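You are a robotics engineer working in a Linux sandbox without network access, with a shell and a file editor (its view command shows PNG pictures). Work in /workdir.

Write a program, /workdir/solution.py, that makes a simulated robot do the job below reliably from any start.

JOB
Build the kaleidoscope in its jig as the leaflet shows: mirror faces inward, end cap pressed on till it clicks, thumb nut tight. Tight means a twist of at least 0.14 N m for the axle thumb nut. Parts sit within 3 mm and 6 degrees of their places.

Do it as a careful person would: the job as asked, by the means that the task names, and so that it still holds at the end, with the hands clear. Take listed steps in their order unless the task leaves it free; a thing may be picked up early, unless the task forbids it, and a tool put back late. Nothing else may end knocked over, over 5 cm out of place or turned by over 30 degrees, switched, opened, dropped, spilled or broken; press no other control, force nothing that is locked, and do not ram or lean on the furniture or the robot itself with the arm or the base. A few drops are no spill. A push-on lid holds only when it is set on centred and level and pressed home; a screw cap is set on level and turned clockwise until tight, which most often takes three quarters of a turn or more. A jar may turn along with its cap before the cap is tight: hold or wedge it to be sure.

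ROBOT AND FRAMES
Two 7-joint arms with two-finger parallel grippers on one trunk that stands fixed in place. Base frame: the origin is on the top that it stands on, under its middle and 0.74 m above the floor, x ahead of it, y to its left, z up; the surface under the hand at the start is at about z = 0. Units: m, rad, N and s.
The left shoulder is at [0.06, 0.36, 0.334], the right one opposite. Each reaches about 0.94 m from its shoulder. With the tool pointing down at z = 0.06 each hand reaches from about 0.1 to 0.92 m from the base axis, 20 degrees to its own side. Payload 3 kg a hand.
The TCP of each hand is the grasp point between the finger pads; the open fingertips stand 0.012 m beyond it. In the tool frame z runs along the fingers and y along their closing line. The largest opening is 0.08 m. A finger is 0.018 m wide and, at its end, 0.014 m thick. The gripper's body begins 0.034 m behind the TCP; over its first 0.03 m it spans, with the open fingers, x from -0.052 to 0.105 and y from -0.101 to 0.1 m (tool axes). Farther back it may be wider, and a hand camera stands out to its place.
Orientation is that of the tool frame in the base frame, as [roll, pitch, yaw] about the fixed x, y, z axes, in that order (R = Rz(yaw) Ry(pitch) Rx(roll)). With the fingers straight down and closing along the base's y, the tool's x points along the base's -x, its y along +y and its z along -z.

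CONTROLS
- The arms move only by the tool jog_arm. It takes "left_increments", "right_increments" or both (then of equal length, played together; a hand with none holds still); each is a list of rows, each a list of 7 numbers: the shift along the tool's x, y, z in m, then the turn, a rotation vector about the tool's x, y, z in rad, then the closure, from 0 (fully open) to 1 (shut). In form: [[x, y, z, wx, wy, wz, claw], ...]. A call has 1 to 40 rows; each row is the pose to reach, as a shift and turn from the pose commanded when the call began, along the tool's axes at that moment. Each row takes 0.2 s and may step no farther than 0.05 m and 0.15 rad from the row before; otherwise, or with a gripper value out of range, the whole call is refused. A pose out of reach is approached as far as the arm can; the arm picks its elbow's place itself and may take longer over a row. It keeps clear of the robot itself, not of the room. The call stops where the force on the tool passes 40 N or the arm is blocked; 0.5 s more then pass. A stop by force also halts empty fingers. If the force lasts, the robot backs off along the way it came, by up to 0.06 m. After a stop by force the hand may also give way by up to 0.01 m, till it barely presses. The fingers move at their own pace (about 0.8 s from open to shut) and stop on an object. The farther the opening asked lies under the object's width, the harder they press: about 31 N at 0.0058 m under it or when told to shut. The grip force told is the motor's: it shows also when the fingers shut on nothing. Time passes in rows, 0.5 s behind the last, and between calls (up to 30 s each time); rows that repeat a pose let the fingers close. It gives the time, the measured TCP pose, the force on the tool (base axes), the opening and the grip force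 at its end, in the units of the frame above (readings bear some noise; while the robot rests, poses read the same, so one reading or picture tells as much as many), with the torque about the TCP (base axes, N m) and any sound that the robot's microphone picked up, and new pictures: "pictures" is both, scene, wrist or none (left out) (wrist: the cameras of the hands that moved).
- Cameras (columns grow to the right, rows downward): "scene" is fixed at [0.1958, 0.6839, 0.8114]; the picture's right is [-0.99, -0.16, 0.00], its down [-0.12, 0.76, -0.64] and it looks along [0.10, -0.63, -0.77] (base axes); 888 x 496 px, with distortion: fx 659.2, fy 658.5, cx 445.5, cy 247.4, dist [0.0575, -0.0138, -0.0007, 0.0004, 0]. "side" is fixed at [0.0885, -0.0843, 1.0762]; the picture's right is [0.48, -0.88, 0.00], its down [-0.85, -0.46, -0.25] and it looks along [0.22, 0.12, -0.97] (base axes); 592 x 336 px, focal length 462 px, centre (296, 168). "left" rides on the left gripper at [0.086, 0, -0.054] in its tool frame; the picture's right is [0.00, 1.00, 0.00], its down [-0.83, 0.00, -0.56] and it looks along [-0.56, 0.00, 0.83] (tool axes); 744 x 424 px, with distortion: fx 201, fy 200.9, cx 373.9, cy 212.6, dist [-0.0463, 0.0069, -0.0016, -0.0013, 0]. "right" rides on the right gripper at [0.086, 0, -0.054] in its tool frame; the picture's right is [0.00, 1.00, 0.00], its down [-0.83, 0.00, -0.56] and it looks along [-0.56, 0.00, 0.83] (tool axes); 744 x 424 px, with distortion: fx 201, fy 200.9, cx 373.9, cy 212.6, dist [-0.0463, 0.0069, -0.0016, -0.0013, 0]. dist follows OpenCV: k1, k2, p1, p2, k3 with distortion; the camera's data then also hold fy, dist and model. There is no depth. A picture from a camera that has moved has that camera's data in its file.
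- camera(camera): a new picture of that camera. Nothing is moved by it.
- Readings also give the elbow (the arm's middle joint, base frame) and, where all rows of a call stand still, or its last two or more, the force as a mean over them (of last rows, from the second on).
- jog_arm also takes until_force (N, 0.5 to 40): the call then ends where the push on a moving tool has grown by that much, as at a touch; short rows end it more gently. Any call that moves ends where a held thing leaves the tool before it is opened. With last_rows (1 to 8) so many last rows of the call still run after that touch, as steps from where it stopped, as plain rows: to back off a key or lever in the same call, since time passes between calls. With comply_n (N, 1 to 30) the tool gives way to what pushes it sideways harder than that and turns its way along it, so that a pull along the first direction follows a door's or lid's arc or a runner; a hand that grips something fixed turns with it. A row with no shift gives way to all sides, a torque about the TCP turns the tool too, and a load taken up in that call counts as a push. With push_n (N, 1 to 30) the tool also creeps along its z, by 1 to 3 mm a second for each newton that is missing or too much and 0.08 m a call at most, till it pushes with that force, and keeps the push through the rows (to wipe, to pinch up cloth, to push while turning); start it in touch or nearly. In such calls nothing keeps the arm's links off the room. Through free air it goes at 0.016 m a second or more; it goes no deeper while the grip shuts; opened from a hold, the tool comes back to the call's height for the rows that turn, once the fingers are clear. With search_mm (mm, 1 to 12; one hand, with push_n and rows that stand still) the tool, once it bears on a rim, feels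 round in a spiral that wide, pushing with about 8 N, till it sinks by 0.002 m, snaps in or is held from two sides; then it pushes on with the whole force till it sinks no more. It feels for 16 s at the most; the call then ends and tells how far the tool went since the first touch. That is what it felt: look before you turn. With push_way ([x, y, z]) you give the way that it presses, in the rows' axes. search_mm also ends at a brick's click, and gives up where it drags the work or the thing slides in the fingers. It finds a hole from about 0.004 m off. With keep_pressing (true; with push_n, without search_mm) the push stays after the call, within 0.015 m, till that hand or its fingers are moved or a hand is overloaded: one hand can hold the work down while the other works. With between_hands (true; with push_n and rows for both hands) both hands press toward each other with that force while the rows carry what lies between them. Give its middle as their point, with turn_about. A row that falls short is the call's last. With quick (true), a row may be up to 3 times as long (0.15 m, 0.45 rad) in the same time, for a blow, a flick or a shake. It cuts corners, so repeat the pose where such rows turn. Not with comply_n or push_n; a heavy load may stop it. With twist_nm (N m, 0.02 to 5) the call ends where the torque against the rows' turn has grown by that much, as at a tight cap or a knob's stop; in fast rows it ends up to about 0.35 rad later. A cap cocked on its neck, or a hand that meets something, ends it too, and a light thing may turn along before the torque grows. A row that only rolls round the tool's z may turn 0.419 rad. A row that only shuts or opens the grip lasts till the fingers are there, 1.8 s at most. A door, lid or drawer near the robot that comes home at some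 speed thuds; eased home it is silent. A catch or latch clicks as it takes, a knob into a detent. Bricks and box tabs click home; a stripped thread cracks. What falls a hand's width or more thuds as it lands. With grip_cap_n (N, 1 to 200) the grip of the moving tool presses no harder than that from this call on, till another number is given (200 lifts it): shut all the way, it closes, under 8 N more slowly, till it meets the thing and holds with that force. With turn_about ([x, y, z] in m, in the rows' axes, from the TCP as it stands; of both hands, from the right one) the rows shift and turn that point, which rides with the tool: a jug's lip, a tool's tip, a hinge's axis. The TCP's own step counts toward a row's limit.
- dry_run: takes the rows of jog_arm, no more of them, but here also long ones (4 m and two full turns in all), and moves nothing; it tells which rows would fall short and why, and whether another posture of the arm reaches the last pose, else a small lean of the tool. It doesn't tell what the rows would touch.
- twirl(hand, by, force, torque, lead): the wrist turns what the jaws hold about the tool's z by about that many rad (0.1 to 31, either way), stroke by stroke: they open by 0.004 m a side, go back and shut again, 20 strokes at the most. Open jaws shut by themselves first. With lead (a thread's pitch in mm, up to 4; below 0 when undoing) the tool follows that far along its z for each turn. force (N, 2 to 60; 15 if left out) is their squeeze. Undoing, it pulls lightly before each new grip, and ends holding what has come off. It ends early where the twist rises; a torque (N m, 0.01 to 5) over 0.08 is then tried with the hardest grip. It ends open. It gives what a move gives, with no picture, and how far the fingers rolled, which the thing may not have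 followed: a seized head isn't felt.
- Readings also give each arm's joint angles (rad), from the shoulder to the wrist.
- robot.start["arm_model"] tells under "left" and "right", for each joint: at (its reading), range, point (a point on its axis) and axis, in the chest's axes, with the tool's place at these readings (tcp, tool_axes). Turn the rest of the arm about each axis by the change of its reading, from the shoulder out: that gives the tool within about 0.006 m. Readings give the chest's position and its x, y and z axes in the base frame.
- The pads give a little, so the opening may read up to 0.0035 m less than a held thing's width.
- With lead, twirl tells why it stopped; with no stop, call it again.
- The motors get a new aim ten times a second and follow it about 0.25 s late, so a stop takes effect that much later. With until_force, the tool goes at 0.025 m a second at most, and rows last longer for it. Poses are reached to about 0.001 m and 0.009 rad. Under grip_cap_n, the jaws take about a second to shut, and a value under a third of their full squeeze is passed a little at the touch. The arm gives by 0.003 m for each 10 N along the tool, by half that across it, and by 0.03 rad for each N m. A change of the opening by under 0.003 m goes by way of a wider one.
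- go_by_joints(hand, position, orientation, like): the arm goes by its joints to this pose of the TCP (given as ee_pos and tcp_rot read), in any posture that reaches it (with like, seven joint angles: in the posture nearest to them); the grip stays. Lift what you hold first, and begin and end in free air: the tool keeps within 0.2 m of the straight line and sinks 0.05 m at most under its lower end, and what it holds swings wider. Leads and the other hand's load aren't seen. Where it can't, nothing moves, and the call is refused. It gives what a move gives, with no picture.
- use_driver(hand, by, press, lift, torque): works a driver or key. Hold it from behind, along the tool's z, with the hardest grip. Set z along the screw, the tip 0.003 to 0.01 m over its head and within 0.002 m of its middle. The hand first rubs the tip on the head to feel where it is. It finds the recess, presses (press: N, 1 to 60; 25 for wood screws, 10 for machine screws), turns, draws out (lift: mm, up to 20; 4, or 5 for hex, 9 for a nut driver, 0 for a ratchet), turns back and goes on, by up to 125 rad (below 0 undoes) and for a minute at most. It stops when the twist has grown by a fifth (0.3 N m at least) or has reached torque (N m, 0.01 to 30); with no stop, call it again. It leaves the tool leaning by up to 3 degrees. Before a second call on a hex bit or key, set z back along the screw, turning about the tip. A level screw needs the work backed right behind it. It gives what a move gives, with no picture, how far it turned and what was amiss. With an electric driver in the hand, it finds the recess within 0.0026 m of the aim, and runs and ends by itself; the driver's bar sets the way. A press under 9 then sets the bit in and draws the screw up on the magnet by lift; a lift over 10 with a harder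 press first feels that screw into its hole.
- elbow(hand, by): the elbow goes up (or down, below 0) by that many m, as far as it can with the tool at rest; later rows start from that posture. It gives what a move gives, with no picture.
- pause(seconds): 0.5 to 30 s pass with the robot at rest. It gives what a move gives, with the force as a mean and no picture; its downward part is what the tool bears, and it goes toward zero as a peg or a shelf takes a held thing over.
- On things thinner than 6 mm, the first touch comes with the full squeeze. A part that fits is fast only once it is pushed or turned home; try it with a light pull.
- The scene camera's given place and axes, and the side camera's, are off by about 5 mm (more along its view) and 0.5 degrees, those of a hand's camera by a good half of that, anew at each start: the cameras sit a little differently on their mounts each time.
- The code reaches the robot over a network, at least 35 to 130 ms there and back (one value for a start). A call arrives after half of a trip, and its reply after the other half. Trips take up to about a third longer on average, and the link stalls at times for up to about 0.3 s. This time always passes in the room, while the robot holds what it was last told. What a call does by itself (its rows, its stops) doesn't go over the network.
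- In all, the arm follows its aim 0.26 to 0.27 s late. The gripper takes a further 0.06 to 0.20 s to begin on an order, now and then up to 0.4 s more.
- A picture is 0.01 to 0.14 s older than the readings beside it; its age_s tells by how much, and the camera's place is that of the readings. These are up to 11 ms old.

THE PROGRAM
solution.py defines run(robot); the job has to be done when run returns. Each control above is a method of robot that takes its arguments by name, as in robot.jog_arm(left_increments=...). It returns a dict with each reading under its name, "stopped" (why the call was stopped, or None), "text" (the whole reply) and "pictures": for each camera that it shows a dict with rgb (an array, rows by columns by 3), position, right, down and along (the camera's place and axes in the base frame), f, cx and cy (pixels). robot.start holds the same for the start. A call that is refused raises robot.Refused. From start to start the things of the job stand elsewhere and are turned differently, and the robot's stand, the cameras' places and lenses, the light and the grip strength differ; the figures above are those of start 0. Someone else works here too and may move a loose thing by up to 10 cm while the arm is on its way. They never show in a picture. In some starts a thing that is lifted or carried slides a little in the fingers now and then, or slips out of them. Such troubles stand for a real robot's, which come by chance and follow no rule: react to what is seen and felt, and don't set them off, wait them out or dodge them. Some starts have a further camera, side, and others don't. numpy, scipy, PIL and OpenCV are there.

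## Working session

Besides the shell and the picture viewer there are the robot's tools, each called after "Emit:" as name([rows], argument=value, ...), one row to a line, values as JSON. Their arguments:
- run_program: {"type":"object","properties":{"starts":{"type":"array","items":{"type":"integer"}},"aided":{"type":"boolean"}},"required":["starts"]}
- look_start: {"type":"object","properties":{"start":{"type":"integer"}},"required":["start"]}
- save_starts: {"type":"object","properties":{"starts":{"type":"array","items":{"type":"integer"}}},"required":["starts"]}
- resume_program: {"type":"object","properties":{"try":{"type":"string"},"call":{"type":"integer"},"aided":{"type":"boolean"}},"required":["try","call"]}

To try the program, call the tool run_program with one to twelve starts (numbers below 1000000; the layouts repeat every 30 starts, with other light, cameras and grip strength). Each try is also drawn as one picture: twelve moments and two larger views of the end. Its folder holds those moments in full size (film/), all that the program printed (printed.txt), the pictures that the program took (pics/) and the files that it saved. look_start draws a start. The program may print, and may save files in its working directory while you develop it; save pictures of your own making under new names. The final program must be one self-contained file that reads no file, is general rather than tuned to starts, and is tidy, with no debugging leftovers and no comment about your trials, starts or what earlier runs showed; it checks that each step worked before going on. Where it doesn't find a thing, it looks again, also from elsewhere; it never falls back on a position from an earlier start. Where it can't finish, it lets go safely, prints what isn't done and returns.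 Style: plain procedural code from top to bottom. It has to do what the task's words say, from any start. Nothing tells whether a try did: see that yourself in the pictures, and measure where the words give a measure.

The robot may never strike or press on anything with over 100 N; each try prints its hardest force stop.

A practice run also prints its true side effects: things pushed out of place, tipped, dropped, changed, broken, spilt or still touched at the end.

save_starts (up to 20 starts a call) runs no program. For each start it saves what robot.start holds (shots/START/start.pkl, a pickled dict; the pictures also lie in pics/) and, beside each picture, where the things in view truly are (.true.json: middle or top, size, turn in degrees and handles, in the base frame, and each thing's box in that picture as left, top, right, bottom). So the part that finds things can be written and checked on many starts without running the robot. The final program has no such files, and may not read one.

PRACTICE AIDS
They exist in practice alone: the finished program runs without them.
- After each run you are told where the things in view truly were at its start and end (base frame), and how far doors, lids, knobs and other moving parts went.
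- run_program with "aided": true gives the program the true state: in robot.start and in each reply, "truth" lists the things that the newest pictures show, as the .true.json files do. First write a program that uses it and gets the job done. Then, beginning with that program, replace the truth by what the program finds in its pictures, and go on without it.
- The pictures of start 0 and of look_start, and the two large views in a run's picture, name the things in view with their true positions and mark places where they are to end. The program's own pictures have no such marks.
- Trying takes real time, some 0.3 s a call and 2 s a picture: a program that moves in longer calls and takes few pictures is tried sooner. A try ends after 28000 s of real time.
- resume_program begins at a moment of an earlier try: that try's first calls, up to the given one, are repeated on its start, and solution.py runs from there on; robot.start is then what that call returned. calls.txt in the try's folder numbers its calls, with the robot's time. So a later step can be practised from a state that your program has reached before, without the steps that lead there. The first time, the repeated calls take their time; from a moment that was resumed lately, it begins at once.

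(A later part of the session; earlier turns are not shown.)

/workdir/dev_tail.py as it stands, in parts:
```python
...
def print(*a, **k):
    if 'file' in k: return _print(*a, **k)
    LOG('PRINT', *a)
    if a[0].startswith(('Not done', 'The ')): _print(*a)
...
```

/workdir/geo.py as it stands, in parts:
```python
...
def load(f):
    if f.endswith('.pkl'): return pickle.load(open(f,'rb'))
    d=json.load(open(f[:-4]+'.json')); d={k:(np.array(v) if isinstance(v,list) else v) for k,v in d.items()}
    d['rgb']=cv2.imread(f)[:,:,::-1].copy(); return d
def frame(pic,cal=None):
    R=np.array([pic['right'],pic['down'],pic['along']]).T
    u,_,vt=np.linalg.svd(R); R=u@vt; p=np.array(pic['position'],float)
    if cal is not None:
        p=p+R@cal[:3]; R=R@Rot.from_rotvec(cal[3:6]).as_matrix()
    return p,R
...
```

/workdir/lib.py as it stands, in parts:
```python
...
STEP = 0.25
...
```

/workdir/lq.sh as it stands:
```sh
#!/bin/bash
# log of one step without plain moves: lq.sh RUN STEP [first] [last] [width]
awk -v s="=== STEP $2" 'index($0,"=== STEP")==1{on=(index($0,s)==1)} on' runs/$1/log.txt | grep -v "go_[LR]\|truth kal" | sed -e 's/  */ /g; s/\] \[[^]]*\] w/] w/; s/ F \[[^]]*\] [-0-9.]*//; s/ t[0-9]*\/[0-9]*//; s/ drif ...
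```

Emit:
run_program(starts=[100,101,102,103,104,106,107,108,109,110,111,112], aided=true)

```text
start 100: the program ran to its end; ended at 2024 s after 827 calls; force stops 2, the hardest at 44 N; side effects: none; picture: runs/050_start100/film.png
truly, at the start (base frame, m): mirror strip middle [0.299, 0.15, 0.077], turned -90.0 degrees; mirror strip middle [0.299, 0.215, 0.077], turned -90.0 degrees; mirror strip middle [0.299, 0.28, 0.077], turned -90.0 degrees; red colour wheel middle [0.422, 0.063, 0.019], turned 92.0 degrees; green colour wheel middle [0.394, -0.104, 0.019], turned -172.0 degrees; black spacer middle [0.188, -0.268, 0.017], turned 151.0 degrees; brass end cap middle [0.213, 0.093, 0.024], turned -21.0 degrees; axle thumb nut middle [0.214, 0.023, 0.019], turned 74.0 degrees; kaleidoscope leaflet middle [0.607, 0.098, 0.133], turned -91.0 degrees; kaleidoscope barrel middle [0.317, 0.02, 0.106], turned -90.0 degrees
truly, at the end (base frame, m): mirror strip middle [0.332, 0.021, 0.076], turned -90.0 degrees; mirror strip middle [0.314, 0.011, 0.076], turned 150.0 degrees; mirror strip middle [0.314, 0.032, 0.076], turned 30.0 degrees; red colour wheel middle [0.343, 0.021, 0.158], turned -103.0 degrees; green colour wheel middle [0.343, 0.021, 0.182], turned -104.0 degrees; black spacer middle [0.343, 0.021, 0.17], turned -140.0 degrees; brass end cap middle [0.311, 0.021, 0.134], turned -90.0 degrees; axle thumb nut middle [0.343, 0.021, 0.196], turned 178.0 degrees
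FAILED cap
FAILED red wheel
FAILED green wheel
The kaleidoscope is built.

start 101: the program ran to its end; ended at 849 s after 509 calls; force stops 0; side effects: none; picture: runs/050_start101/film.png
truly, at the start (base frame, m): mirror strip middle [0.299, 0.2, 0.077], turned -90.0 degrees; mirror strip middle [0.299, 0.265, 0.077], turned -90.0 degrees; mirror strip middle [0.299, 0.33, 0.077], turned -90.0 degrees; red colour wheel middle [0.149, -0.097, 0.017], turned -63.0 degrees; green colour wheel middle [0.229, -0.253, 0.019], turned 111.0 degrees; black spacer middle [0.433, 0.039, 0.017], turned -149.0 degrees; brass end cap middle [0.262, -0.076, 0.024], turned -56.0 degrees; axle thumb nut middle [0.162, -0.005, 0.019], turned 142.0 degrees; kaleidoscope leaflet middle [0.62, 0.008, 0.133], turned -92.0 degrees; kaleidoscope barrel middle [0.317, 0.07, 0.106], turned -90.0 degrees; kaleidoscope work board middle [0.32, 0.07, 0.021], turned -90.0 degrees
truly, at the end (base frame, m): mirror strip middle [0.332, 0.069, 0.076], turned -90.0 degrees; mirror strip middle [0.315, 0.059, 0.076], turned 150.0 degrees; mirror strip middle [0.314, 0.079, 0.076], turned 30.0 degrees; red colour wheel middle [0.343, 0.069, 0.158], turned -92.0 degrees; green colour wheel middle [0.343, 0.069, 0.182], turned -91.0 degrees; brass end cap middle [0.312, 0.07, 0.134], turned -90.0 degrees; axle thumb nut middle [0.343, 0.07, 0.201], turned 147.0 degrees
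The kaleidoscope is built.

start 102: the program ran to its end; ended at 2282 s after 1152 calls; force stops 1, the hardest at 40 N; side effects: none; picture: runs/050_start102/film.png
truly, at the start (base frame, m): mirror strip middle [0.349, 0.05, 0.077], turned -90.0 degrees; mirror strip middle [0.349, 0.115, 0.077], turned -90.0 degrees; mirror strip middle [0.349, 0.18, 0.077], turned -90.0 degrees; red colour wheel middle [0.466, -0.027, 0.019], turned 164.0 degrees; green colour wheel middle [0.264, 0.003, 0.019], turned 68.0 degrees; black spacer middle [0.425, -0.144, 0.017], turned -130.0 degrees; brass end cap middle [0.411, 0.099, 0.024], turned 65.0 degrees; axle thumb nut middle [0.214, -0.154, 0.019], turned 178.0 degrees; kaleidoscope leaflet middle [0.662, 0.023, 0.133], turned -91.0 degrees; kaleidoscope barrel middle [0.367, -0.08, 0.106], turned -90.0 degrees; kaleidoscope work board middle [0.37, -0.08, 0.021], turned -90.0 degrees
truly, at the end (base frame, m): mirror strip middle [0.382, -0.08, 0.076], turned -91.0 degrees; mirror strip middle [0.364, -0.09, 0.076], turned 149.0 degrees; mirror strip middle [0.364, -0.069, 0.076], turned 29.0 degrees; red colour wheel middle [0.437, -0.075, 0.019], turned -66.0 degrees; green colour wheel middle [0.335, -0.01, 0.019], turned 101.0 degrees; black spacer middle [0.393, -0.08, 0.156], turned 23.0 degrees; brass end cap middle [0.362, -0.08, 0.135], turned -88.0 degrees; axle thumb nut middle [0.393, -0.08, 0.168], turned 69.0 degrees
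FAILED cap
FAILED red wheel
FAILED spacer
FAILED green wheel
The kaleidoscope is built.

start 103: the program ran to its end; ended at 1495 s after 676 calls; force stops 0; side effects: none; picture: runs/050_start103/film.png
truly, at the start (base frame, m): mirror strip middle [0.349, 0.0, 0.077], turned -90.0 degrees; mirror strip middle [0.349, 0.065, 0.077], turned -90.0 degrees; mirror strip middle [0.349, 0.13, 0.077], turned -90.0 degrees; red colour wheel middle [0.47, -0.451, 0.019], turned 137.0 degrees; green colour wheel middle [0.323, -0.221, 0.019], turned -169.0 degrees; black spacer middle [0.218, -0.396, 0.017], turned 125.0 degrees; brass end cap middle [0.232, -0.089, 0.024], turned -77.0 degrees; axle thumb nut middle [0.294, -0.469, 0.019], turned 34.0 degrees; kaleidoscope leaflet middle [0.68, -0.035, 0.133], turned -88.0 degrees; kaleidoscope barrel middle [0.367, -0.13, 0.106], turned -90.0 degrees
truly, at the end (base frame, m): mirror strip middle [0.382, -0.131, 0.076], turned -90.0 degrees; mirror strip middle [0.365, -0.141, 0.076], turned 150.0 degrees; mirror strip middle [0.365, -0.12, 0.076], turned 30.0 degrees; red colour wheel middle [0.393, -0.13, 0.158], turned -91.0 degrees; green colour wheel middle [0.394, -0.13, 0.182], turned -90.0 degrees; brass end cap middle [0.374, -0.138, 0.134], turned 30.0 degrees; axle thumb nut middle [0.394, -0.13, 0.201], turned -138.0 degrees
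FAILED cap
FAILED green wheel
The kaleidoscope is built.

start 104: the program ran to its end; ended at 2376 s after 1044 calls; force stops 0; side effects: none; picture: runs/050_start104/film.png
truly, at the start (base frame, m): mirror strip middle [0.349, 0.05, 0.077], turned -90.0 degrees; mirror strip middle [0.349, 0.115, 0.077], turned -90.0 degrees; mirror strip middle [0.349, 0.18, 0.077], turned -90.0 degrees; red colour wheel middle [0.231, -0.321, 0.019], turned -131.0 degrees; green colour wheel middle [0.475, -0.076, 0.019], turned 161.0 degrees; black spacer middle [0.26, -0.037, 0.017], turned 145.0 degrees; brass end cap middle [0.427, 0.039, 0.024], turned -127.0 degrees; axle thumb nut middle [0.485, -0.295, 0.019], turned -80.0 degrees; kaleidoscope leaflet middle [0.688, -0.018, 0.133], turned -90.0 degrees
truly, at the end (base frame, m): mirror strip middle [0.382, -0.08, 0.076], turned -90.0 degrees; mirror strip middle [0.364, -0.09, 0.076], turned 150.0 degrees; mirror strip middle [0.363, -0.069, 0.076], turned 30.0 degrees; red colour wheel middle [0.36, -0.166, 0.019], turned 63.0 degrees; green colour wheel middle [0.393, -0.08, 0.168], turned -88.0 degrees; black spacer middle [0.393, -0.079, 0.156], turned -130.0 degrees; brass end cap middle [0.374, -0.072, 0.134], turned 151.0 degrees; axle thumb nut middle [0.393, -0.08, 0.201], turned -2.0 degrees
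FAILED cap
FAILED red wheel
FAILED spacer
FAILED nut
The kaleidoscope is built.

start 106: the program ran to its end; ended at 1052 s after 689 calls; force stops 0; side effects: ks red was dropped, not set down; ks green was dropped, not set down; ks cap was dropped, not set down; picture: runs/050_start106/film.png
truly, at the start (base frame, m): mirror strip middle [0.299, 0.1, 0.077], turned -90.0 degrees; mirror strip middle [0.299, 0.165, 0.077], turned -90.0 degrees; mirror strip middle [0.299, 0.23, 0.077], turned -90.0 degrees; red colour wheel middle [0.198, -0.252, 0.019], turned -153.0 degrees; green colour wheel middle [0.395, -0.319, 0.019], turned -134.0 degrees; black spacer middle [0.458, -0.071, 0.017], turned 105.0 degrees; brass end cap middle [0.412, 0.067, 0.024], turned 58.0 degrees; axle thumb nut middle [0.278, -0.322, 0.019], turned 64.0 degrees; kaleidoscope leaflet middle [0.609, -0.036, 0.133], turned -92.0 degrees; kaleidoscope barrel middle [0.317, -0.03, 0.106], turned -90.0 degrees; kaleidoscope work board middle [0.32, -0.03, 0.021], turned -90.0 degrees
truly, at the end (base frame, m): mirror strip middle [0.332, -0.03, 0.076], turned -90.0 degrees; mirror strip middle [0.313, -0.04, 0.076], turned 150.0 degrees; mirror strip middle [0.314, -0.02, 0.076], turned 30.0 degrees; red colour wheel middle [0.342, -0.03, 0.158], turned -92.0 degrees; green colour wheel middle [0.343, -0.03, 0.182], turned -95.0 degrees; brass end cap middle [0.311, -0.03, 0.134], turned -90.0 degrees; axle thumb nut middle [0.342, -0.03, 0.201], turned 125.0 degrees
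FAILED spacer
The kaleidoscope is built.

start 107: the program ran to its end; ended at 1187 s after 745 calls; force stops 0; side effects: none; picture: runs/050_start107/film.png
truly, at the start (base frame, m): mirror strip middle [0.349, 0.05, 0.077], turned -90.0 degrees; mirror strip middle [0.349, 0.115, 0.077], turned -90.0 degrees; mirror strip middle [0.349, 0.18, 0.077], turned -90.0 degrees; red colour wheel middle [0.445, -0.359, 0.019], turned 178.0 degrees; green colour wheel middle [0.238, -0.008, 0.019], turned -169.0 degrees; black spacer middle [0.342, -0.161, 0.017], turned 121.0 degrees; brass end cap middle [0.279, -0.262, 0.024], turned 93.0 degrees; axle thumb nut middle [0.217, -0.195, 0.019], turned 57.0 degrees; kaleidoscope leaflet middle [0.673, -0.089, 0.133], turned -86.0 degrees; kaleidoscope barrel middle [0.367, -0.08, 0.106], turned -90.0 degrees; kaleidoscope work board middle [0.37, -0.08, 0.021], turned -90.0 degrees
truly, at the end (base frame, m): mirror strip middle [0.383, -0.08, 0.076], turned -90.0 degrees; mirror strip middle [0.365, -0.09, 0.076], turned 150.0 degrees; mirror strip middle [0.366, -0.072, 0.076], turned 19.0 degrees; red colour wheel middle [0.393, -0.08, 0.158], turned -93.0 degrees; green colour wheel middle [0.394, -0.08, 0.182], turned -90.0 degrees; brass end cap middle [0.375, -0.073, 0.134], turned 150.0 degrees; axle thumb nut middle [0.394, -0.08, 0.201], turned 40.0 degrees
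FAILED green wheel
The kaleidoscope is built.

start 108: the program ran to its end; ended at 1706 s after 942 calls; force stops 0; side effects: none; picture: runs/050_start108/film.png
truly, at the start (base frame, m): mirror strip middle [0.349, 0.05, 0.077], turned -90.0 degrees; mirror strip middle [0.349, 0.115, 0.077], turned -90.0 degrees; mirror strip middle [0.349, 0.18, 0.077], turned -90.0 degrees; red colour wheel middle [0.212, -0.106, 0.019], turned -117.0 degrees; green colour wheel middle [0.213, -0.334, 0.019], turned -121.0 degrees; black spacer middle [0.459, -0.22, 0.017], turned -97.0 degrees; brass end cap middle [0.252, 0.054, 0.024], turned -94.0 degrees; axle thumb nut middle [0.473, -0.097, 0.019], turned 166.0 degrees; kaleidoscope leaflet middle [0.669, -0.119, 0.133], turned -92.0 degrees; kaleidoscope barrel middle [0.367, -0.08, 0.106], turned -90.0 degrees; kaleidoscope work board middle [0.37, -0.08, 0.021], turned -90.0 degrees
truly, at the end (base frame, m): mirror strip middle [0.382, -0.08, 0.076], turned -90.0 degrees; mirror strip middle [0.364, -0.091, 0.076], turned 150.0 degrees; mirror strip middle [0.364, -0.07, 0.076], turned 30.0 degrees; red colour wheel middle [0.393, -0.08, 0.158], turned -90.0 degrees; green colour wheel middle [0.393, -0.08, 0.182], turned -90.0 degrees; brass end cap middle [0.33, -0.345, 0.036], turned 92.0 degrees; axle thumb nut middle [0.393, -0.08, 0.201], turned 171.0 degrees
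FAILED cap
FAILED spacer
The kaleidoscope is built.

start 109: the program ran to its end; ended at 1174 s after 587 calls; force stops 0; side effects: none; picture: runs/050_start109/film.png
truly, at the start (base frame, m): mirror strip middle [0.349, 0.15, 0.077], turned -90.0 degrees; mirror strip middle [0.349, 0.215, 0.077], turned -90.0 degrees; mirror strip middle [0.349, 0.28, 0.077], turned -90.0 degrees; red colour wheel middle [0.326, -0.225, 0.019], turned -49.0 degrees; green colour wheel middle [0.46, -0.289, 0.019], turned 171.0 degrees; black spacer middle [0.51, -0.159, 0.017], turned -67.0 degrees; brass end cap middle [0.222, -0.316, 0.024], turned -112.0 degrees; axle thumb nut middle [0.491, -0.021, 0.019], turned -74.0 degrees; kaleidoscope leaflet middle [0.665, -0.021, 0.133], turned -89.0 degrees; kaleidoscope barrel middle [0.367, 0.02, 0.106], turned -90.0 degrees; kaleidoscope work board middle [0.37, 0.02, 0.021], turned -90.0 degrees
truly, at the end (base frame, m): mirror strip middle [0.381, 0.02, 0.076], turned -90.0 degrees; mirror strip middle [0.364, 0.009, 0.076], turned 150.0 degrees; mirror strip middle [0.364, 0.031, 0.076], turned 30.0 degrees; red colour wheel middle [0.393, 0.02, 0.158], turned -89.0 degrees; green colour wheel middle [0.393, 0.02, 0.182], turned -92.0 degrees; black spacer middle [0.393, 0.02, 0.17], turned -33.0 degrees; brass end cap middle [0.374, 0.013, 0.135], turned 30.0 degrees; axle thumb nut middle [0.393, 0.02, 0.201], turned -35.0 degrees
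FAILED cap
The kaleidoscope is built.

start 110: the program ran to its end; ended at 1537 s after 895 calls; force stops 0; side effects: none; picture: runs/050_start110/film.png
truly, at the start (base frame, m): mirror strip middle [0.299, 0.0, 0.077], turned -90.0 degrees; mirror strip middle [0.299, 0.065, 0.077], turned -90.0 degrees; mirror strip middle [0.299, 0.13, 0.077], turned -90.0 degrees; red colour wheel middle [0.236, -0.281, 0.019], turned 100.0 degrees; green colour wheel middle [0.407, -0.263, 0.019], turned 92.0 degrees; black spacer middle [0.339, -0.477, 0.017], turned -82.0 degrees; brass end cap middle [0.262, -0.488, 0.024], turned -73.0 degrees; axle thumb nut middle [0.451, -0.182, 0.019], turned 23.0 degrees; kaleidoscope leaflet middle [0.618, -0.125, 0.133], turned -92.0 degrees; kaleidoscope barrel middle [0.317, -0.13, 0.106], turned -90.0 degrees
truly, at the end (base frame, m): mirror strip middle [0.332, -0.13, 0.076], turned -90.0 degrees; mirror strip middle [0.314, -0.14, 0.076], turned 150.0 degrees; mirror strip middle [0.314, -0.119, 0.076], turned 30.0 degrees; red colour wheel middle [0.343, -0.129, 0.158], turned -108.0 degrees; green colour wheel middle [0.343, -0.129, 0.182], turned -99.0 degrees; brass end cap middle [0.324, -0.136, 0.134], turned 31.0 degrees; axle thumb nut middle [0.343, -0.129, 0.196], turned -28.0 degrees
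FAILED red wheel
FAILED green wheel
The kaleidoscope is built.

start 111: the program ran to its end; ended at 1599 s after 987 calls; force stops 0; side effects: none; picture: runs/050_start111/film.png
truly, at the start (base frame, m): mirror strip middle [0.349, 0.0, 0.077], turned -90.0 degrees; mirror strip middle [0.349, 0.065, 0.077], turned -90.0 degrees; mirror strip middle [0.349, 0.13, 0.077], turned -90.0 degrees; red colour wheel middle [0.478, -0.33, 0.019], turned -144.0 degrees; green colour wheel middle [0.462, 0.004, 0.019], turned 10.0 degrees; black spacer middle [0.223, -0.212, 0.017], turned -42.0 degrees; brass end cap middle [0.269, 0.025, 0.024], turned 75.0 degrees; axle thumb nut middle [0.443, -0.148, 0.019], turned -44.0 degrees; kaleidoscope leaflet middle [0.664, -0.118, 0.133], turned -89.0 degrees; kaleidoscope barrel middle [0.367, -0.13, 0.106], turned -90.0 degrees; kaleidoscope work board middle [0.37, -0.13, 0.021], turned -90.0 degrees
truly, at the end (base frame, m): mirror strip middle [0.382, -0.131, 0.076], turned -90.0 degrees; mirror strip middle [0.365, -0.141, 0.076], turned 150.0 degrees; mirror strip middle [0.364, -0.12, 0.076], turned 30.0 degrees; red colour wheel middle [0.393, -0.131, 0.158], turned -91.0 degrees; green colour wheel middle [0.393, -0.131, 0.182], turned -87.0 degrees; brass end cap middle [0.375, -0.138, 0.134], turned 30.0 degrees; axle thumb nut middle [0.393, -0.13, 0.201], turned -6.0 degrees
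FAILED spacer
FAILED green wheel
The kaleidoscope is built.

start 112: the program ran to its end; ended at 1411 s after 841 calls; force stops 0; side effects: ks green was dropped, not set down; ks red was dropped, not set down; ks cap was dropped, not set down; picture: runs/050_start112/film.png
truly, at the start (base frame, m): mirror strip middle [0.299, 0.1, 0.077], turned -90.0 degrees; mirror strip middle [0.299, 0.165, 0.077], turned -90.0 degrees; mirror strip middle [0.299, 0.23, 0.077], turned -90.0 degrees; red colour wheel middle [0.221, -0.059, 0.019], turned -165.0 degrees; green colour wheel middle [0.406, -0.137, 0.019], turned 137.0 degrees; black spacer middle [0.208, 0.053, 0.017], turned 151.0 degrees; brass end cap middle [0.198, 0.169, 0.024], turned -70.0 degrees; axle thumb nut middle [0.156, -0.147, 0.019], turned 3.0 degrees; kaleidoscope leaflet middle [0.621, -0.052, 0.133], turned -92.0 degrees; kaleidoscope barrel middle [0.317, -0.03, 0.106], turned -90.0 degrees
truly, at the end (base frame, m): mirror strip middle [0.332, -0.031, 0.076], turned -90.0 degrees; mirror strip middle [0.314, -0.041, 0.076], turned 150.0 degrees; mirror strip middle [0.314, -0.02, 0.076], turned 30.0 degrees; red colour wheel middle [0.343, -0.031, 0.158], turned -109.0 degrees; green colour wheel middle [0.343, -0.031, 0.182], turned -91.0 degrees; brass end cap middle [0.324, -0.038, 0.134], turned 30.0 degrees; axle thumb nut middle [0.343, -0.03, 0.201], turned 74.0 degrees
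FAILED red wheel
FAILED spacer
The kaleidoscope is built.
```

```bash
cd /workdir; cat > inj.py <<'E'
import glob,re,sys,pickle,numpy as np
from collections import Counter
for f in sorted(glob.glob(f'runs/{sys.argv[1]}_*/log.txt')):
    run=f.split('/')[1]
    for blk in open(f).read().split('=== STEP ')[1:]:
        name=blk.split(' after')[0]; res=re.search(r'RESULT .* (True|False) t ([\d.]+)',blk)
        drops=list(re.finditer(r'DROP (.*) at (\[.*\])',blk))
        msgs=Counter(re.sub(r'(the )?(red |green )?(wheel|cap|nut|spacer|mirror \d?) ?','',m)[:34] for m in re.findall(r'PRINT [^:]*: (.*)',blk) if 'slipped' not in m)
        if not drops and not msgs and res and res[1]=='True': continue
        info=''
        for d in drops:
            key=d[1].split()[0]
            for n in re.findall(r'PIC (\d+)',blk[d.end():])[:6]:
                p=pickle.load(open('runs/%s/p%03d.pkl'%(run,int(n)),'rb')); t=[t for t in p['truth'] or [] if key in t['name']]
                if t:
                    B=p['state']['board'].frame[:3,3]; at=np.array(d[2][1:-1].split(),float)
                    info+=' %s from %s -> %s tilt %d yaw %d p%s'%(key,(at-B*1000).round().astype(int),((t[0]['centre']-B)*1000).round().astype(int),t[0]['tilt'],t[0]['yaw'],n); break
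            else: info+=' %s unseen'%key
        print(run[9:],name[:6],'ok  ' if res and res[1]=='True' else 'FAIL',info,dict(msgs) or '')
E
python inj.py 050
```

```text
100 cap FAIL  cap from [  0   0 244] -> [ -9  -2 134] tilt 0 yaw -91 p27 {'is not to be found': 4}
100 red wh FAIL  red from [ 22   1 227] -> [ 23   0 158] tilt 0 yaw -90 p76 {'is not to be found': 3}
100 spacer ok    spacer from [ -90 -247  163] -> [ -83 -234   17] tilt 0 yaw 161 p109 
100 green  FAIL  green from [ 23   1 342] -> [ 23   0 182] tilt 0 yaw -90 p120 {'is not to be found': 3}
100 nut ok    nut from [-65 -10 178] -> [-68 -18  19] tilt 180 yaw -128 p153 {'the arm was stopped on its way: st': 1, 'does not lie as it did': 2}
101 cap ok    cap from [-27 -74 205] -> [-35 -74  24] tilt 0 yaw -70 p25 
101 red wh ok    red from [-175  -59  177] -> [-183  -48   21] tilt 23 yaw -74 p35 {'does not lie as it did': 1}
101 spacer ok    spacer from [ 83 -23 206] -> [ 75 -18  17] tilt 0 yaw -119 p51 
101 green  ok    green from [   5 -172  198] -> [   7 -154   19] tilt 0 yaw -170 p72 
101 nut ok    nut from [-136  -78  149] -> [-129  -74   19] tilt 0 yaw 147 p82 
102 cap FAIL  cap from [  0   1 194] -> [ -9   0 135] tilt 0 yaw -88 p30 {'is not to be found': 3, 'seems to be out of reach': 1}
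102 red wh FAIL  red from [ 50   0 351] -> [66  5 19] tilt 180 yaw -65 p81 {'does not lie as it did': 3, 'the fingers did not close on ': 9}
102 spacer FAIL  spacer from [ 45 -34 247] -> [  41 -212   17] tilt 180 yaw -15 p113 {'has not stayed in its seat': 1, 'seems to be out of reach': 9, 'does not lie as it did': 1}
102 green  FAIL  green from [ -3  39 272] -> [-26  67  19] tilt 180 yaw 99 p146 {'the fingers did not close on ': 9, 'does not lie as it did': 1, 'the hand was stopped: stopped in r': 1}
102 nut ok    nut from [-11 -34 275] -> [-13 -52  19] tilt 180 yaw 89 p178 {'does not lie as it did': 2}
103 cap FAIL  cap from [  0  -1 245] -> [  3  -8 134] tilt 0 yaw 29 p35 {'is not to be found': 4}
103 red wh ok    red from [ 115 -268  121] -> [ 114 -268   19] tilt 0 yaw 157 p70 
103 spacer ok    spacer from [ 38 -21 262] -> [136 -65  18] tilt 90 yaw -139 p85 
103 green  FAIL  green from [ 24  -1 234] -> [ 24  -1 182] tilt 0 yaw -90 p106 {'is not to be found': 3}
103 nut ok    nut from [ 118 -289  145] -> [ 126 -273   19] tilt 0 yaw 142 p139 
104 mirror ok    {'does not find its groove': 1, 'the part touched something on the ': 1}
104 cap FAIL  cap from [  0   0 244] -> [  5   8 134] tilt 0 yaw 150 p50 {'is not to be found': 4}
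104 room f ok    green from [105   5 105] -> [104   5  19] tilt 0 yaw 157 p90 {'does not lie as it did': 1}
104 red wh FAIL  red from [ 11 -41 263] -> [-10 -85  19] tilt 180 yaw 63 p102 {'the fingers did not close on ': 10, 'does not lie as it did': 1}
104 spacer FAIL  spacer from [ 24   1 240] -> [ 24   2 192] tilt 1 yaw -131 p136 {'does not lie as it did': 2, 'seems to be out of reach': 3}
104 nut FAIL  nut from [ 23   1 240] -> [ 23   1 201] tilt 0 yaw -2 p184 {'is not to be found': 3}
106 cap ok    cap from [ 66  64 215] -> [71 73 24] tilt 0 yaw 91 p30 
106 red wh ok    red from [ -20 -123  207] -> [ -19 -114   19] tilt 0 yaw -124 p44 
106 spacer FAIL  spacer from [ 23   0 221] -> [ 23   1 170] tilt 0 yaw 158 p54 {'seems to be out of reach': 12, 'the arm fell short in a straight m': 5, 'does not lie as it did': 5}
106 green  ok    green from [ 100 -175  156] -> [  98 -170   19] tilt 0 yaw -116 p86 
106 nut ok    nut from [ -15 -236  138] -> [ -14 -234   19] tilt 0 yaw 86 p95 
107 mirror ok    {'does not find its groove': 1}
107 cap ok    cap from [-101 -183  104] -> [ -93 -180   24] tilt 0 yaw 93 p37 
107 red wh ok    red from [  93 -199  140] -> [  92 -196   19] tilt 0 yaw -156 p49 
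107 spacer ok    spacer from [-24 -72 194] -> [-22 -71  17] tilt 0 yaw 120 p57 {'seems to be out of reach': 2, 'does not lie as it did': 1}
107 green  FAIL  green from [ 23   0 225] -> [ 22   1 182] tilt 0 yaw -90 p82 {'is not to be found': 6}
107 nut ok    nut from [-50 -72 187] -> [-48 -68  19] tilt 0 yaw 80 p139 
108 cap FAIL  cap from [-29 137 161] -> [-70 150  24] tilt 180 yaw -176 p28 {'does not lie as it did': 2, 'no good grip on was found': 1, 'the arm cannot get there': 1}
108 red wh ok    red from [-142    9  118] -> [-142    9   19] tilt 0 yaw -110 p101 
108 spacer FAIL  spacer from [ 24   0 325] -> [ 23  -1 170] tilt 0 yaw -41 p114 {'does not lie as it did': 4, 'seems to be out of reach': 8}
108 green  ok    green from [ -80 -139   70] -> [ -80 -141   19] tilt 0 yaw -79 p161 {'the fingers touched something on t': 1}
108 nut ok    nut from [  41 -197   90] -> [  41 -196   19] tilt 0 yaw 132 p175 
109 cap FAIL  cap from [ -1   0 244] -> [  4  -9 135] tilt 0 yaw 30 p31 {'is not to be found': 4}
109 red wh ok    red from [ -19 -212  135] -> [ -20 -207   19] tilt 0 yaw -56 p74 
109 spacer ok    spacer from [ 133 -162  113] -> [ 130 -158   17] tilt 0 yaw -72 p85 {'seems to be out of reach': 4}
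109 green  ok    green from [ 107 -232  132] -> [ 103 -228   19] tilt 0 yaw -165 p108 
109 nut ok    nut from [122 -43 137] -> [121 -43  19] tilt 0 yaw -74 p116 
110 mirror ok    {'the part touched something on the ': 1}
110 cap ok    cap from [  39 -261  206] -> [  44 -255   24] tilt 0 yaw -14 p29 {'does not lie as it did': 2, 'the part touched something on the ': 1}
110 red wh FAIL  red from [ 24   0 344] -> [ 24  -1 158] tilt 0 yaw -98 p56 {'is not to be found': 3, 'does not lie as it did': 3}
110 spacer ok    spacer from [  92 -287   97] -> [ 102 -282   17] tilt 0 yaw -112 p113 
110 green  FAIL  green from [ 25  -1 226] -> [ 25  -1 195] tilt 0 yaw -90 p129 {'the fingers touched something on t': 1, 'is not to be found': 5}
110 nut ok    nut from [110 -51 170] -> [ 92 -85  19] tilt 180 yaw -67 p182 
111 mirror ok    {'the part touched something on the ': 3}
111 cap ok    cap from [-110  156   97] -> [-103  155   24] tilt 0 yaw 75 p38 {'does not lie as it did': 1}
111 room f ok    nut from [ 63 -47 106] -> [ 59 -45  19] tilt 0 yaw -41 p54 
111 red wh ok    red from [ 81 -66 216] -> [ 76 -62  19] tilt 0 yaw -111 p68 
111 spacer FAIL  spacer from [ 22   0 238] -> [ 22  -1 170] tilt 0 yaw -5 p81 {'seems to be out of reach': 15, 'does not lie as it did': 2}
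111 green  FAIL  green from [ 23   0 244] -> [ 22  -1 182] tilt 0 yaw -87 p129 {'is not to be found': 6}
112 cap ok    cap from [ -6  46 266] -> [-54  99  24] tilt 0 yaw -146 p32 
112 red wh FAIL  red from [ 23   0 281] -> [ 23  -1 158] tilt 0 yaw -92 p48 {'is not to be found': 6}
112 spacer FAIL  spacer from [ 24   1 273] -> [ 23  -1 170] tilt 0 yaw 136 p111 {'seems to be out of reach': 18, 'the arm cannot get there': 1}
112 green  ok    green from [ 92 -35 237] -> [170 -74  19] tilt 0 yaw -159 p156 
112 nut ok    nut from [-164 -117   65] -> [-164 -118   19] tilt 0 yaw 3 p166 {'does not lie as it did': 1}
```

```bash
cd /workdir && ./lq.sh 050_start107 "mirror 3" 1 200 150 | grep -v "effort\|w[0-9.]* $" | head -120
```

```text
=== STEP mirror 3 after call 84
> pick mirror 3
 90 PIC 18
 fit mirror 0.96 143 moved [-2.34 0.1 -0.08 0.1 -1.08 -4.11] at [348.09 179.94 138.12] 
 91 jogR [347.8 179.6 167.4] w44.1 u4 
 93 PIC 19
 fit mirror 0.97 187 moved [ 0.29 -0.23 -0.24 0.02 0.03 2.18] at [348.36 179.68 137.88] 
 94 jogR [348.4 179.6 138.7] w44.1 u4 
 96 jogR [347.8 179.9 198.4] w31.1 u10 
> carry_to_seat mirror 3 0.125
> line_up 0.111
 102 PIC 20
 truth mirror strip [0.365, -0.071, 0.197] 30.0 1 [0.136, 0.258]
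 fit mirror 0.65 271 moved [ 1.98 -0.65 0.36 -0.21 -0.63 0.51] at [363.93 -68.07 262.44] 
 fit mirror 0.69 278 moved [ 2.94 -0.4 -2.24 -0.36 -2.14 5.03] at [363.23 -67.37 259.83] 
 fit mirror 0.69 279 moved [ 3.25 -0.41 -2.16 -0.35 -2.06 5.43] at [363.09 -67.09 259.91] 
 103 jogR [365.5 -71.2 248.9] w31.1 u3 
 106 jogR [365.2 -72.7 245.7] w31.1 u2.5 STOP : touch
 107 jogR [364.4 -72.7 255.9] w31.1 u8 
> line_up 0.111
 109 PIC 21
 truth mirror strip [0.365, -0.074, 0.19] 30.0 1 [0.129, 0.251]
 fit mirror 0.65 270 moved [-0.75 0.25 0.12 -0.39 -3.38 -0.3 ] at [364.1 -71.64 255.35] 
 fit mirror 0.74 271 moved [-0.78 0.21 -3.17 -0.38 -2.22 0.35] at [364.14 -71.65 252.06] 
 fit mirror 0.74 271 moved [-0.87 0.21 -3.2 -0.38 -2.27 0.46] at [364.19 -71.72 252.03] 
 110 jogR [364. -70.7 251.3] w31.1 u3 
 112 jogR [365.9 -71.3 245.6] w31.1 u2.5 STOP : touch
 113 jogR [365.9 -71.9 260.1] w31.1 u8 
> line_up 0.111
 115 PIC 22
 truth mirror strip [0.366, -0.074, 0.194] 30.0 1 [0.133, 0.255]
 fit mirror 0.72 270 moved [-1.98 0.49 -0.15 -0.3 -5.27 0.35] at [366.28 -73.06 256.17] 
 fit mirror 0.72 265 moved [-2.82 0.55 -0.38 -0.36 -5.56 1.1 ] at [366.64 -73.82 255.95] 
 fit mirror 0.74 267 moved [-1.83 0.81 -0.2 -0.86 -5.72 10.61] at [365.93 -73.09 256.13] 
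 117 jogR [363.6 -69. 251.3] w31.1 u3 
 121 jogR [364.5 -68.2 245.4] w31.1 u2.5 STOP : touch
 122 jogR [364.3 -68.8 260.7] w31.1 u8 
> line_up 0.111
 124 PIC 23
 truth mirror strip [0.366, -0.073, 0.195] 29.0 2 [0.134, 0.256]
 fit mirror 0.74 264 moved [-2.08 0.22 -0.25 -0.29 -3.98 0.38] at [365.67 -72.19 256.54] 
 fit mirror 0.76 264 moved [-2.26 0.19 -0.07 -0.23 -5.65 -1.23] at [365.79 -72.32 256.71] 
 fit mirror 0.79 266 moved [-0.54 0.53 0.07 -0.83 -5.47 10.94] at [364.63 -71. 256.86] 
 126 jogR [362.9 -66.9 251.7] w31.1 u3 
 129 jogR [363. -66.9 247.7] w31.1 u2.5 STOP : touch
 130 jogR [363.3 -68.4 260.8] w31.1 u8 
> line_up 0.111
 132 PIC 24
 truth mirror strip [0.364, -0.075, 0.195] 18.0 4 [0.134, 0.257]
 fit mirror 0.85 273 moved [ 1.93 -0.75 -0.17 1.68 2.18 0.88] at [362.91 -68.81 257. ] 
 fit mirror 0.86 260 moved [-0.33 -0.56 -0.48 1.77 4.39 -7.82] at [363.86 -70.87 256.69] 
 fit mirror 0.84 288 moved [ 4.36 -1.04 -0.25 2.08 3.21 6.41] at [361.94 -66.57 256.92] 
 134 jogR [365.6 -69.3 251.8] w31.1 u3 
 138 jogR [366.1 -68.8 248.3] w31.1 u2.5 STOP : touch
 139 jogR [365.9 -69.3 259.6] w31.1 u8 
> line_up 0.111
 141 PIC 25
 truth mirror strip [0.367, -0.073, 0.194] 17.0 2 [0.133, 0.255]
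 fit mirror 0.89 272 moved [-0.03 0.04 -0.11 0.21 0.59 0.13] at [365.62 -69.6 255.77] 
 fit mirror 0.89 272 moved [-0.15 0.08 -0.14 0.21 0.6 0.31] at [365.64 -69.72 255.74] 
 fit mirror 0.89 273 moved [-0.08 0.08 -0.14 0.21 0.64 0.5 ] at [365.61 -69.66 255.74] 
 142 jogR [364.9 -69.7 252.3] w31.1 u3 
 144 jogR [364.3 -69.8 247.6] w31.1 u2.5 STOP : touch
 145 jogR [365.1 -70.7 259.8] w31.1 u8 
PRINT mirror 3: the mirror does not find its groove
> get_clear
 147 jogR [364. -69.7 279.8] w31.1 u12 
> carry_to_seat mirror 3 0.125
> line_up 0.111
 151 PIC 26
 truth mirror strip [0.366, -0.072, 0.2] 17.0 1 [0.139, 0.262]
 fit mirror 0.86 276 moved [ 0.17 -0.01 0.03 0.08 0.73 -0.48] at [364.53 -69.68 262.2 ] 
 fit mirror 0.86 275 moved [-0.1 -0. 0.04 0.05 0.65 -1.83] at [364.66 -69.91 262.21] 
 fit mirror 0.86 275 moved [-0.35 -0.01 0.03 0.05 0.64 -3.04] at [364.79 -70.13 262.2 ] 
 152 jogR [364.9 -70.5 251.9] w31.1 u3 
 156 jogR [364.4 -69.7 229.7] w31.1 u2.5 
 158 PIC 27
 truth mirror strip [0.365, -0.072, 0.164] 18.0 0 [0.103, 0.225]
 fit mirror 0.85 205 moved [-0.95 -0.04 -0.06 -0.1 -1.82 -0.03] at [364.52 -70.45 225.84] 
 fit mirror 0.86 203 moved [-1.6 -0.02 -0.12 0.01 -1.64 -2.17] at [364.83 -71.02 225.78] 
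 fit mirror 0.91 187 moved [-2.83 -0.02 -0.24 0.22 -1.29 -9.64] at [365.44 -72.09 225.66] 
 159 jogR [365.3 -69.6 157.5] w31.1 u5 STOP : touch
 160 jogR [365.1 -69.8 159.6] w31.1 u8 
 162 jogR [364.6 -70.8 214.6] w42.2 u12 
> seen_in_seat mirror 3
 164 PIC 28
 fit mirror 0.47 37 moved [-1.02 1.05 0.02 0. 0. -1.88] at [364.13 -71.3 137.02] 
RESULT mirror 3 True t 223.1
```

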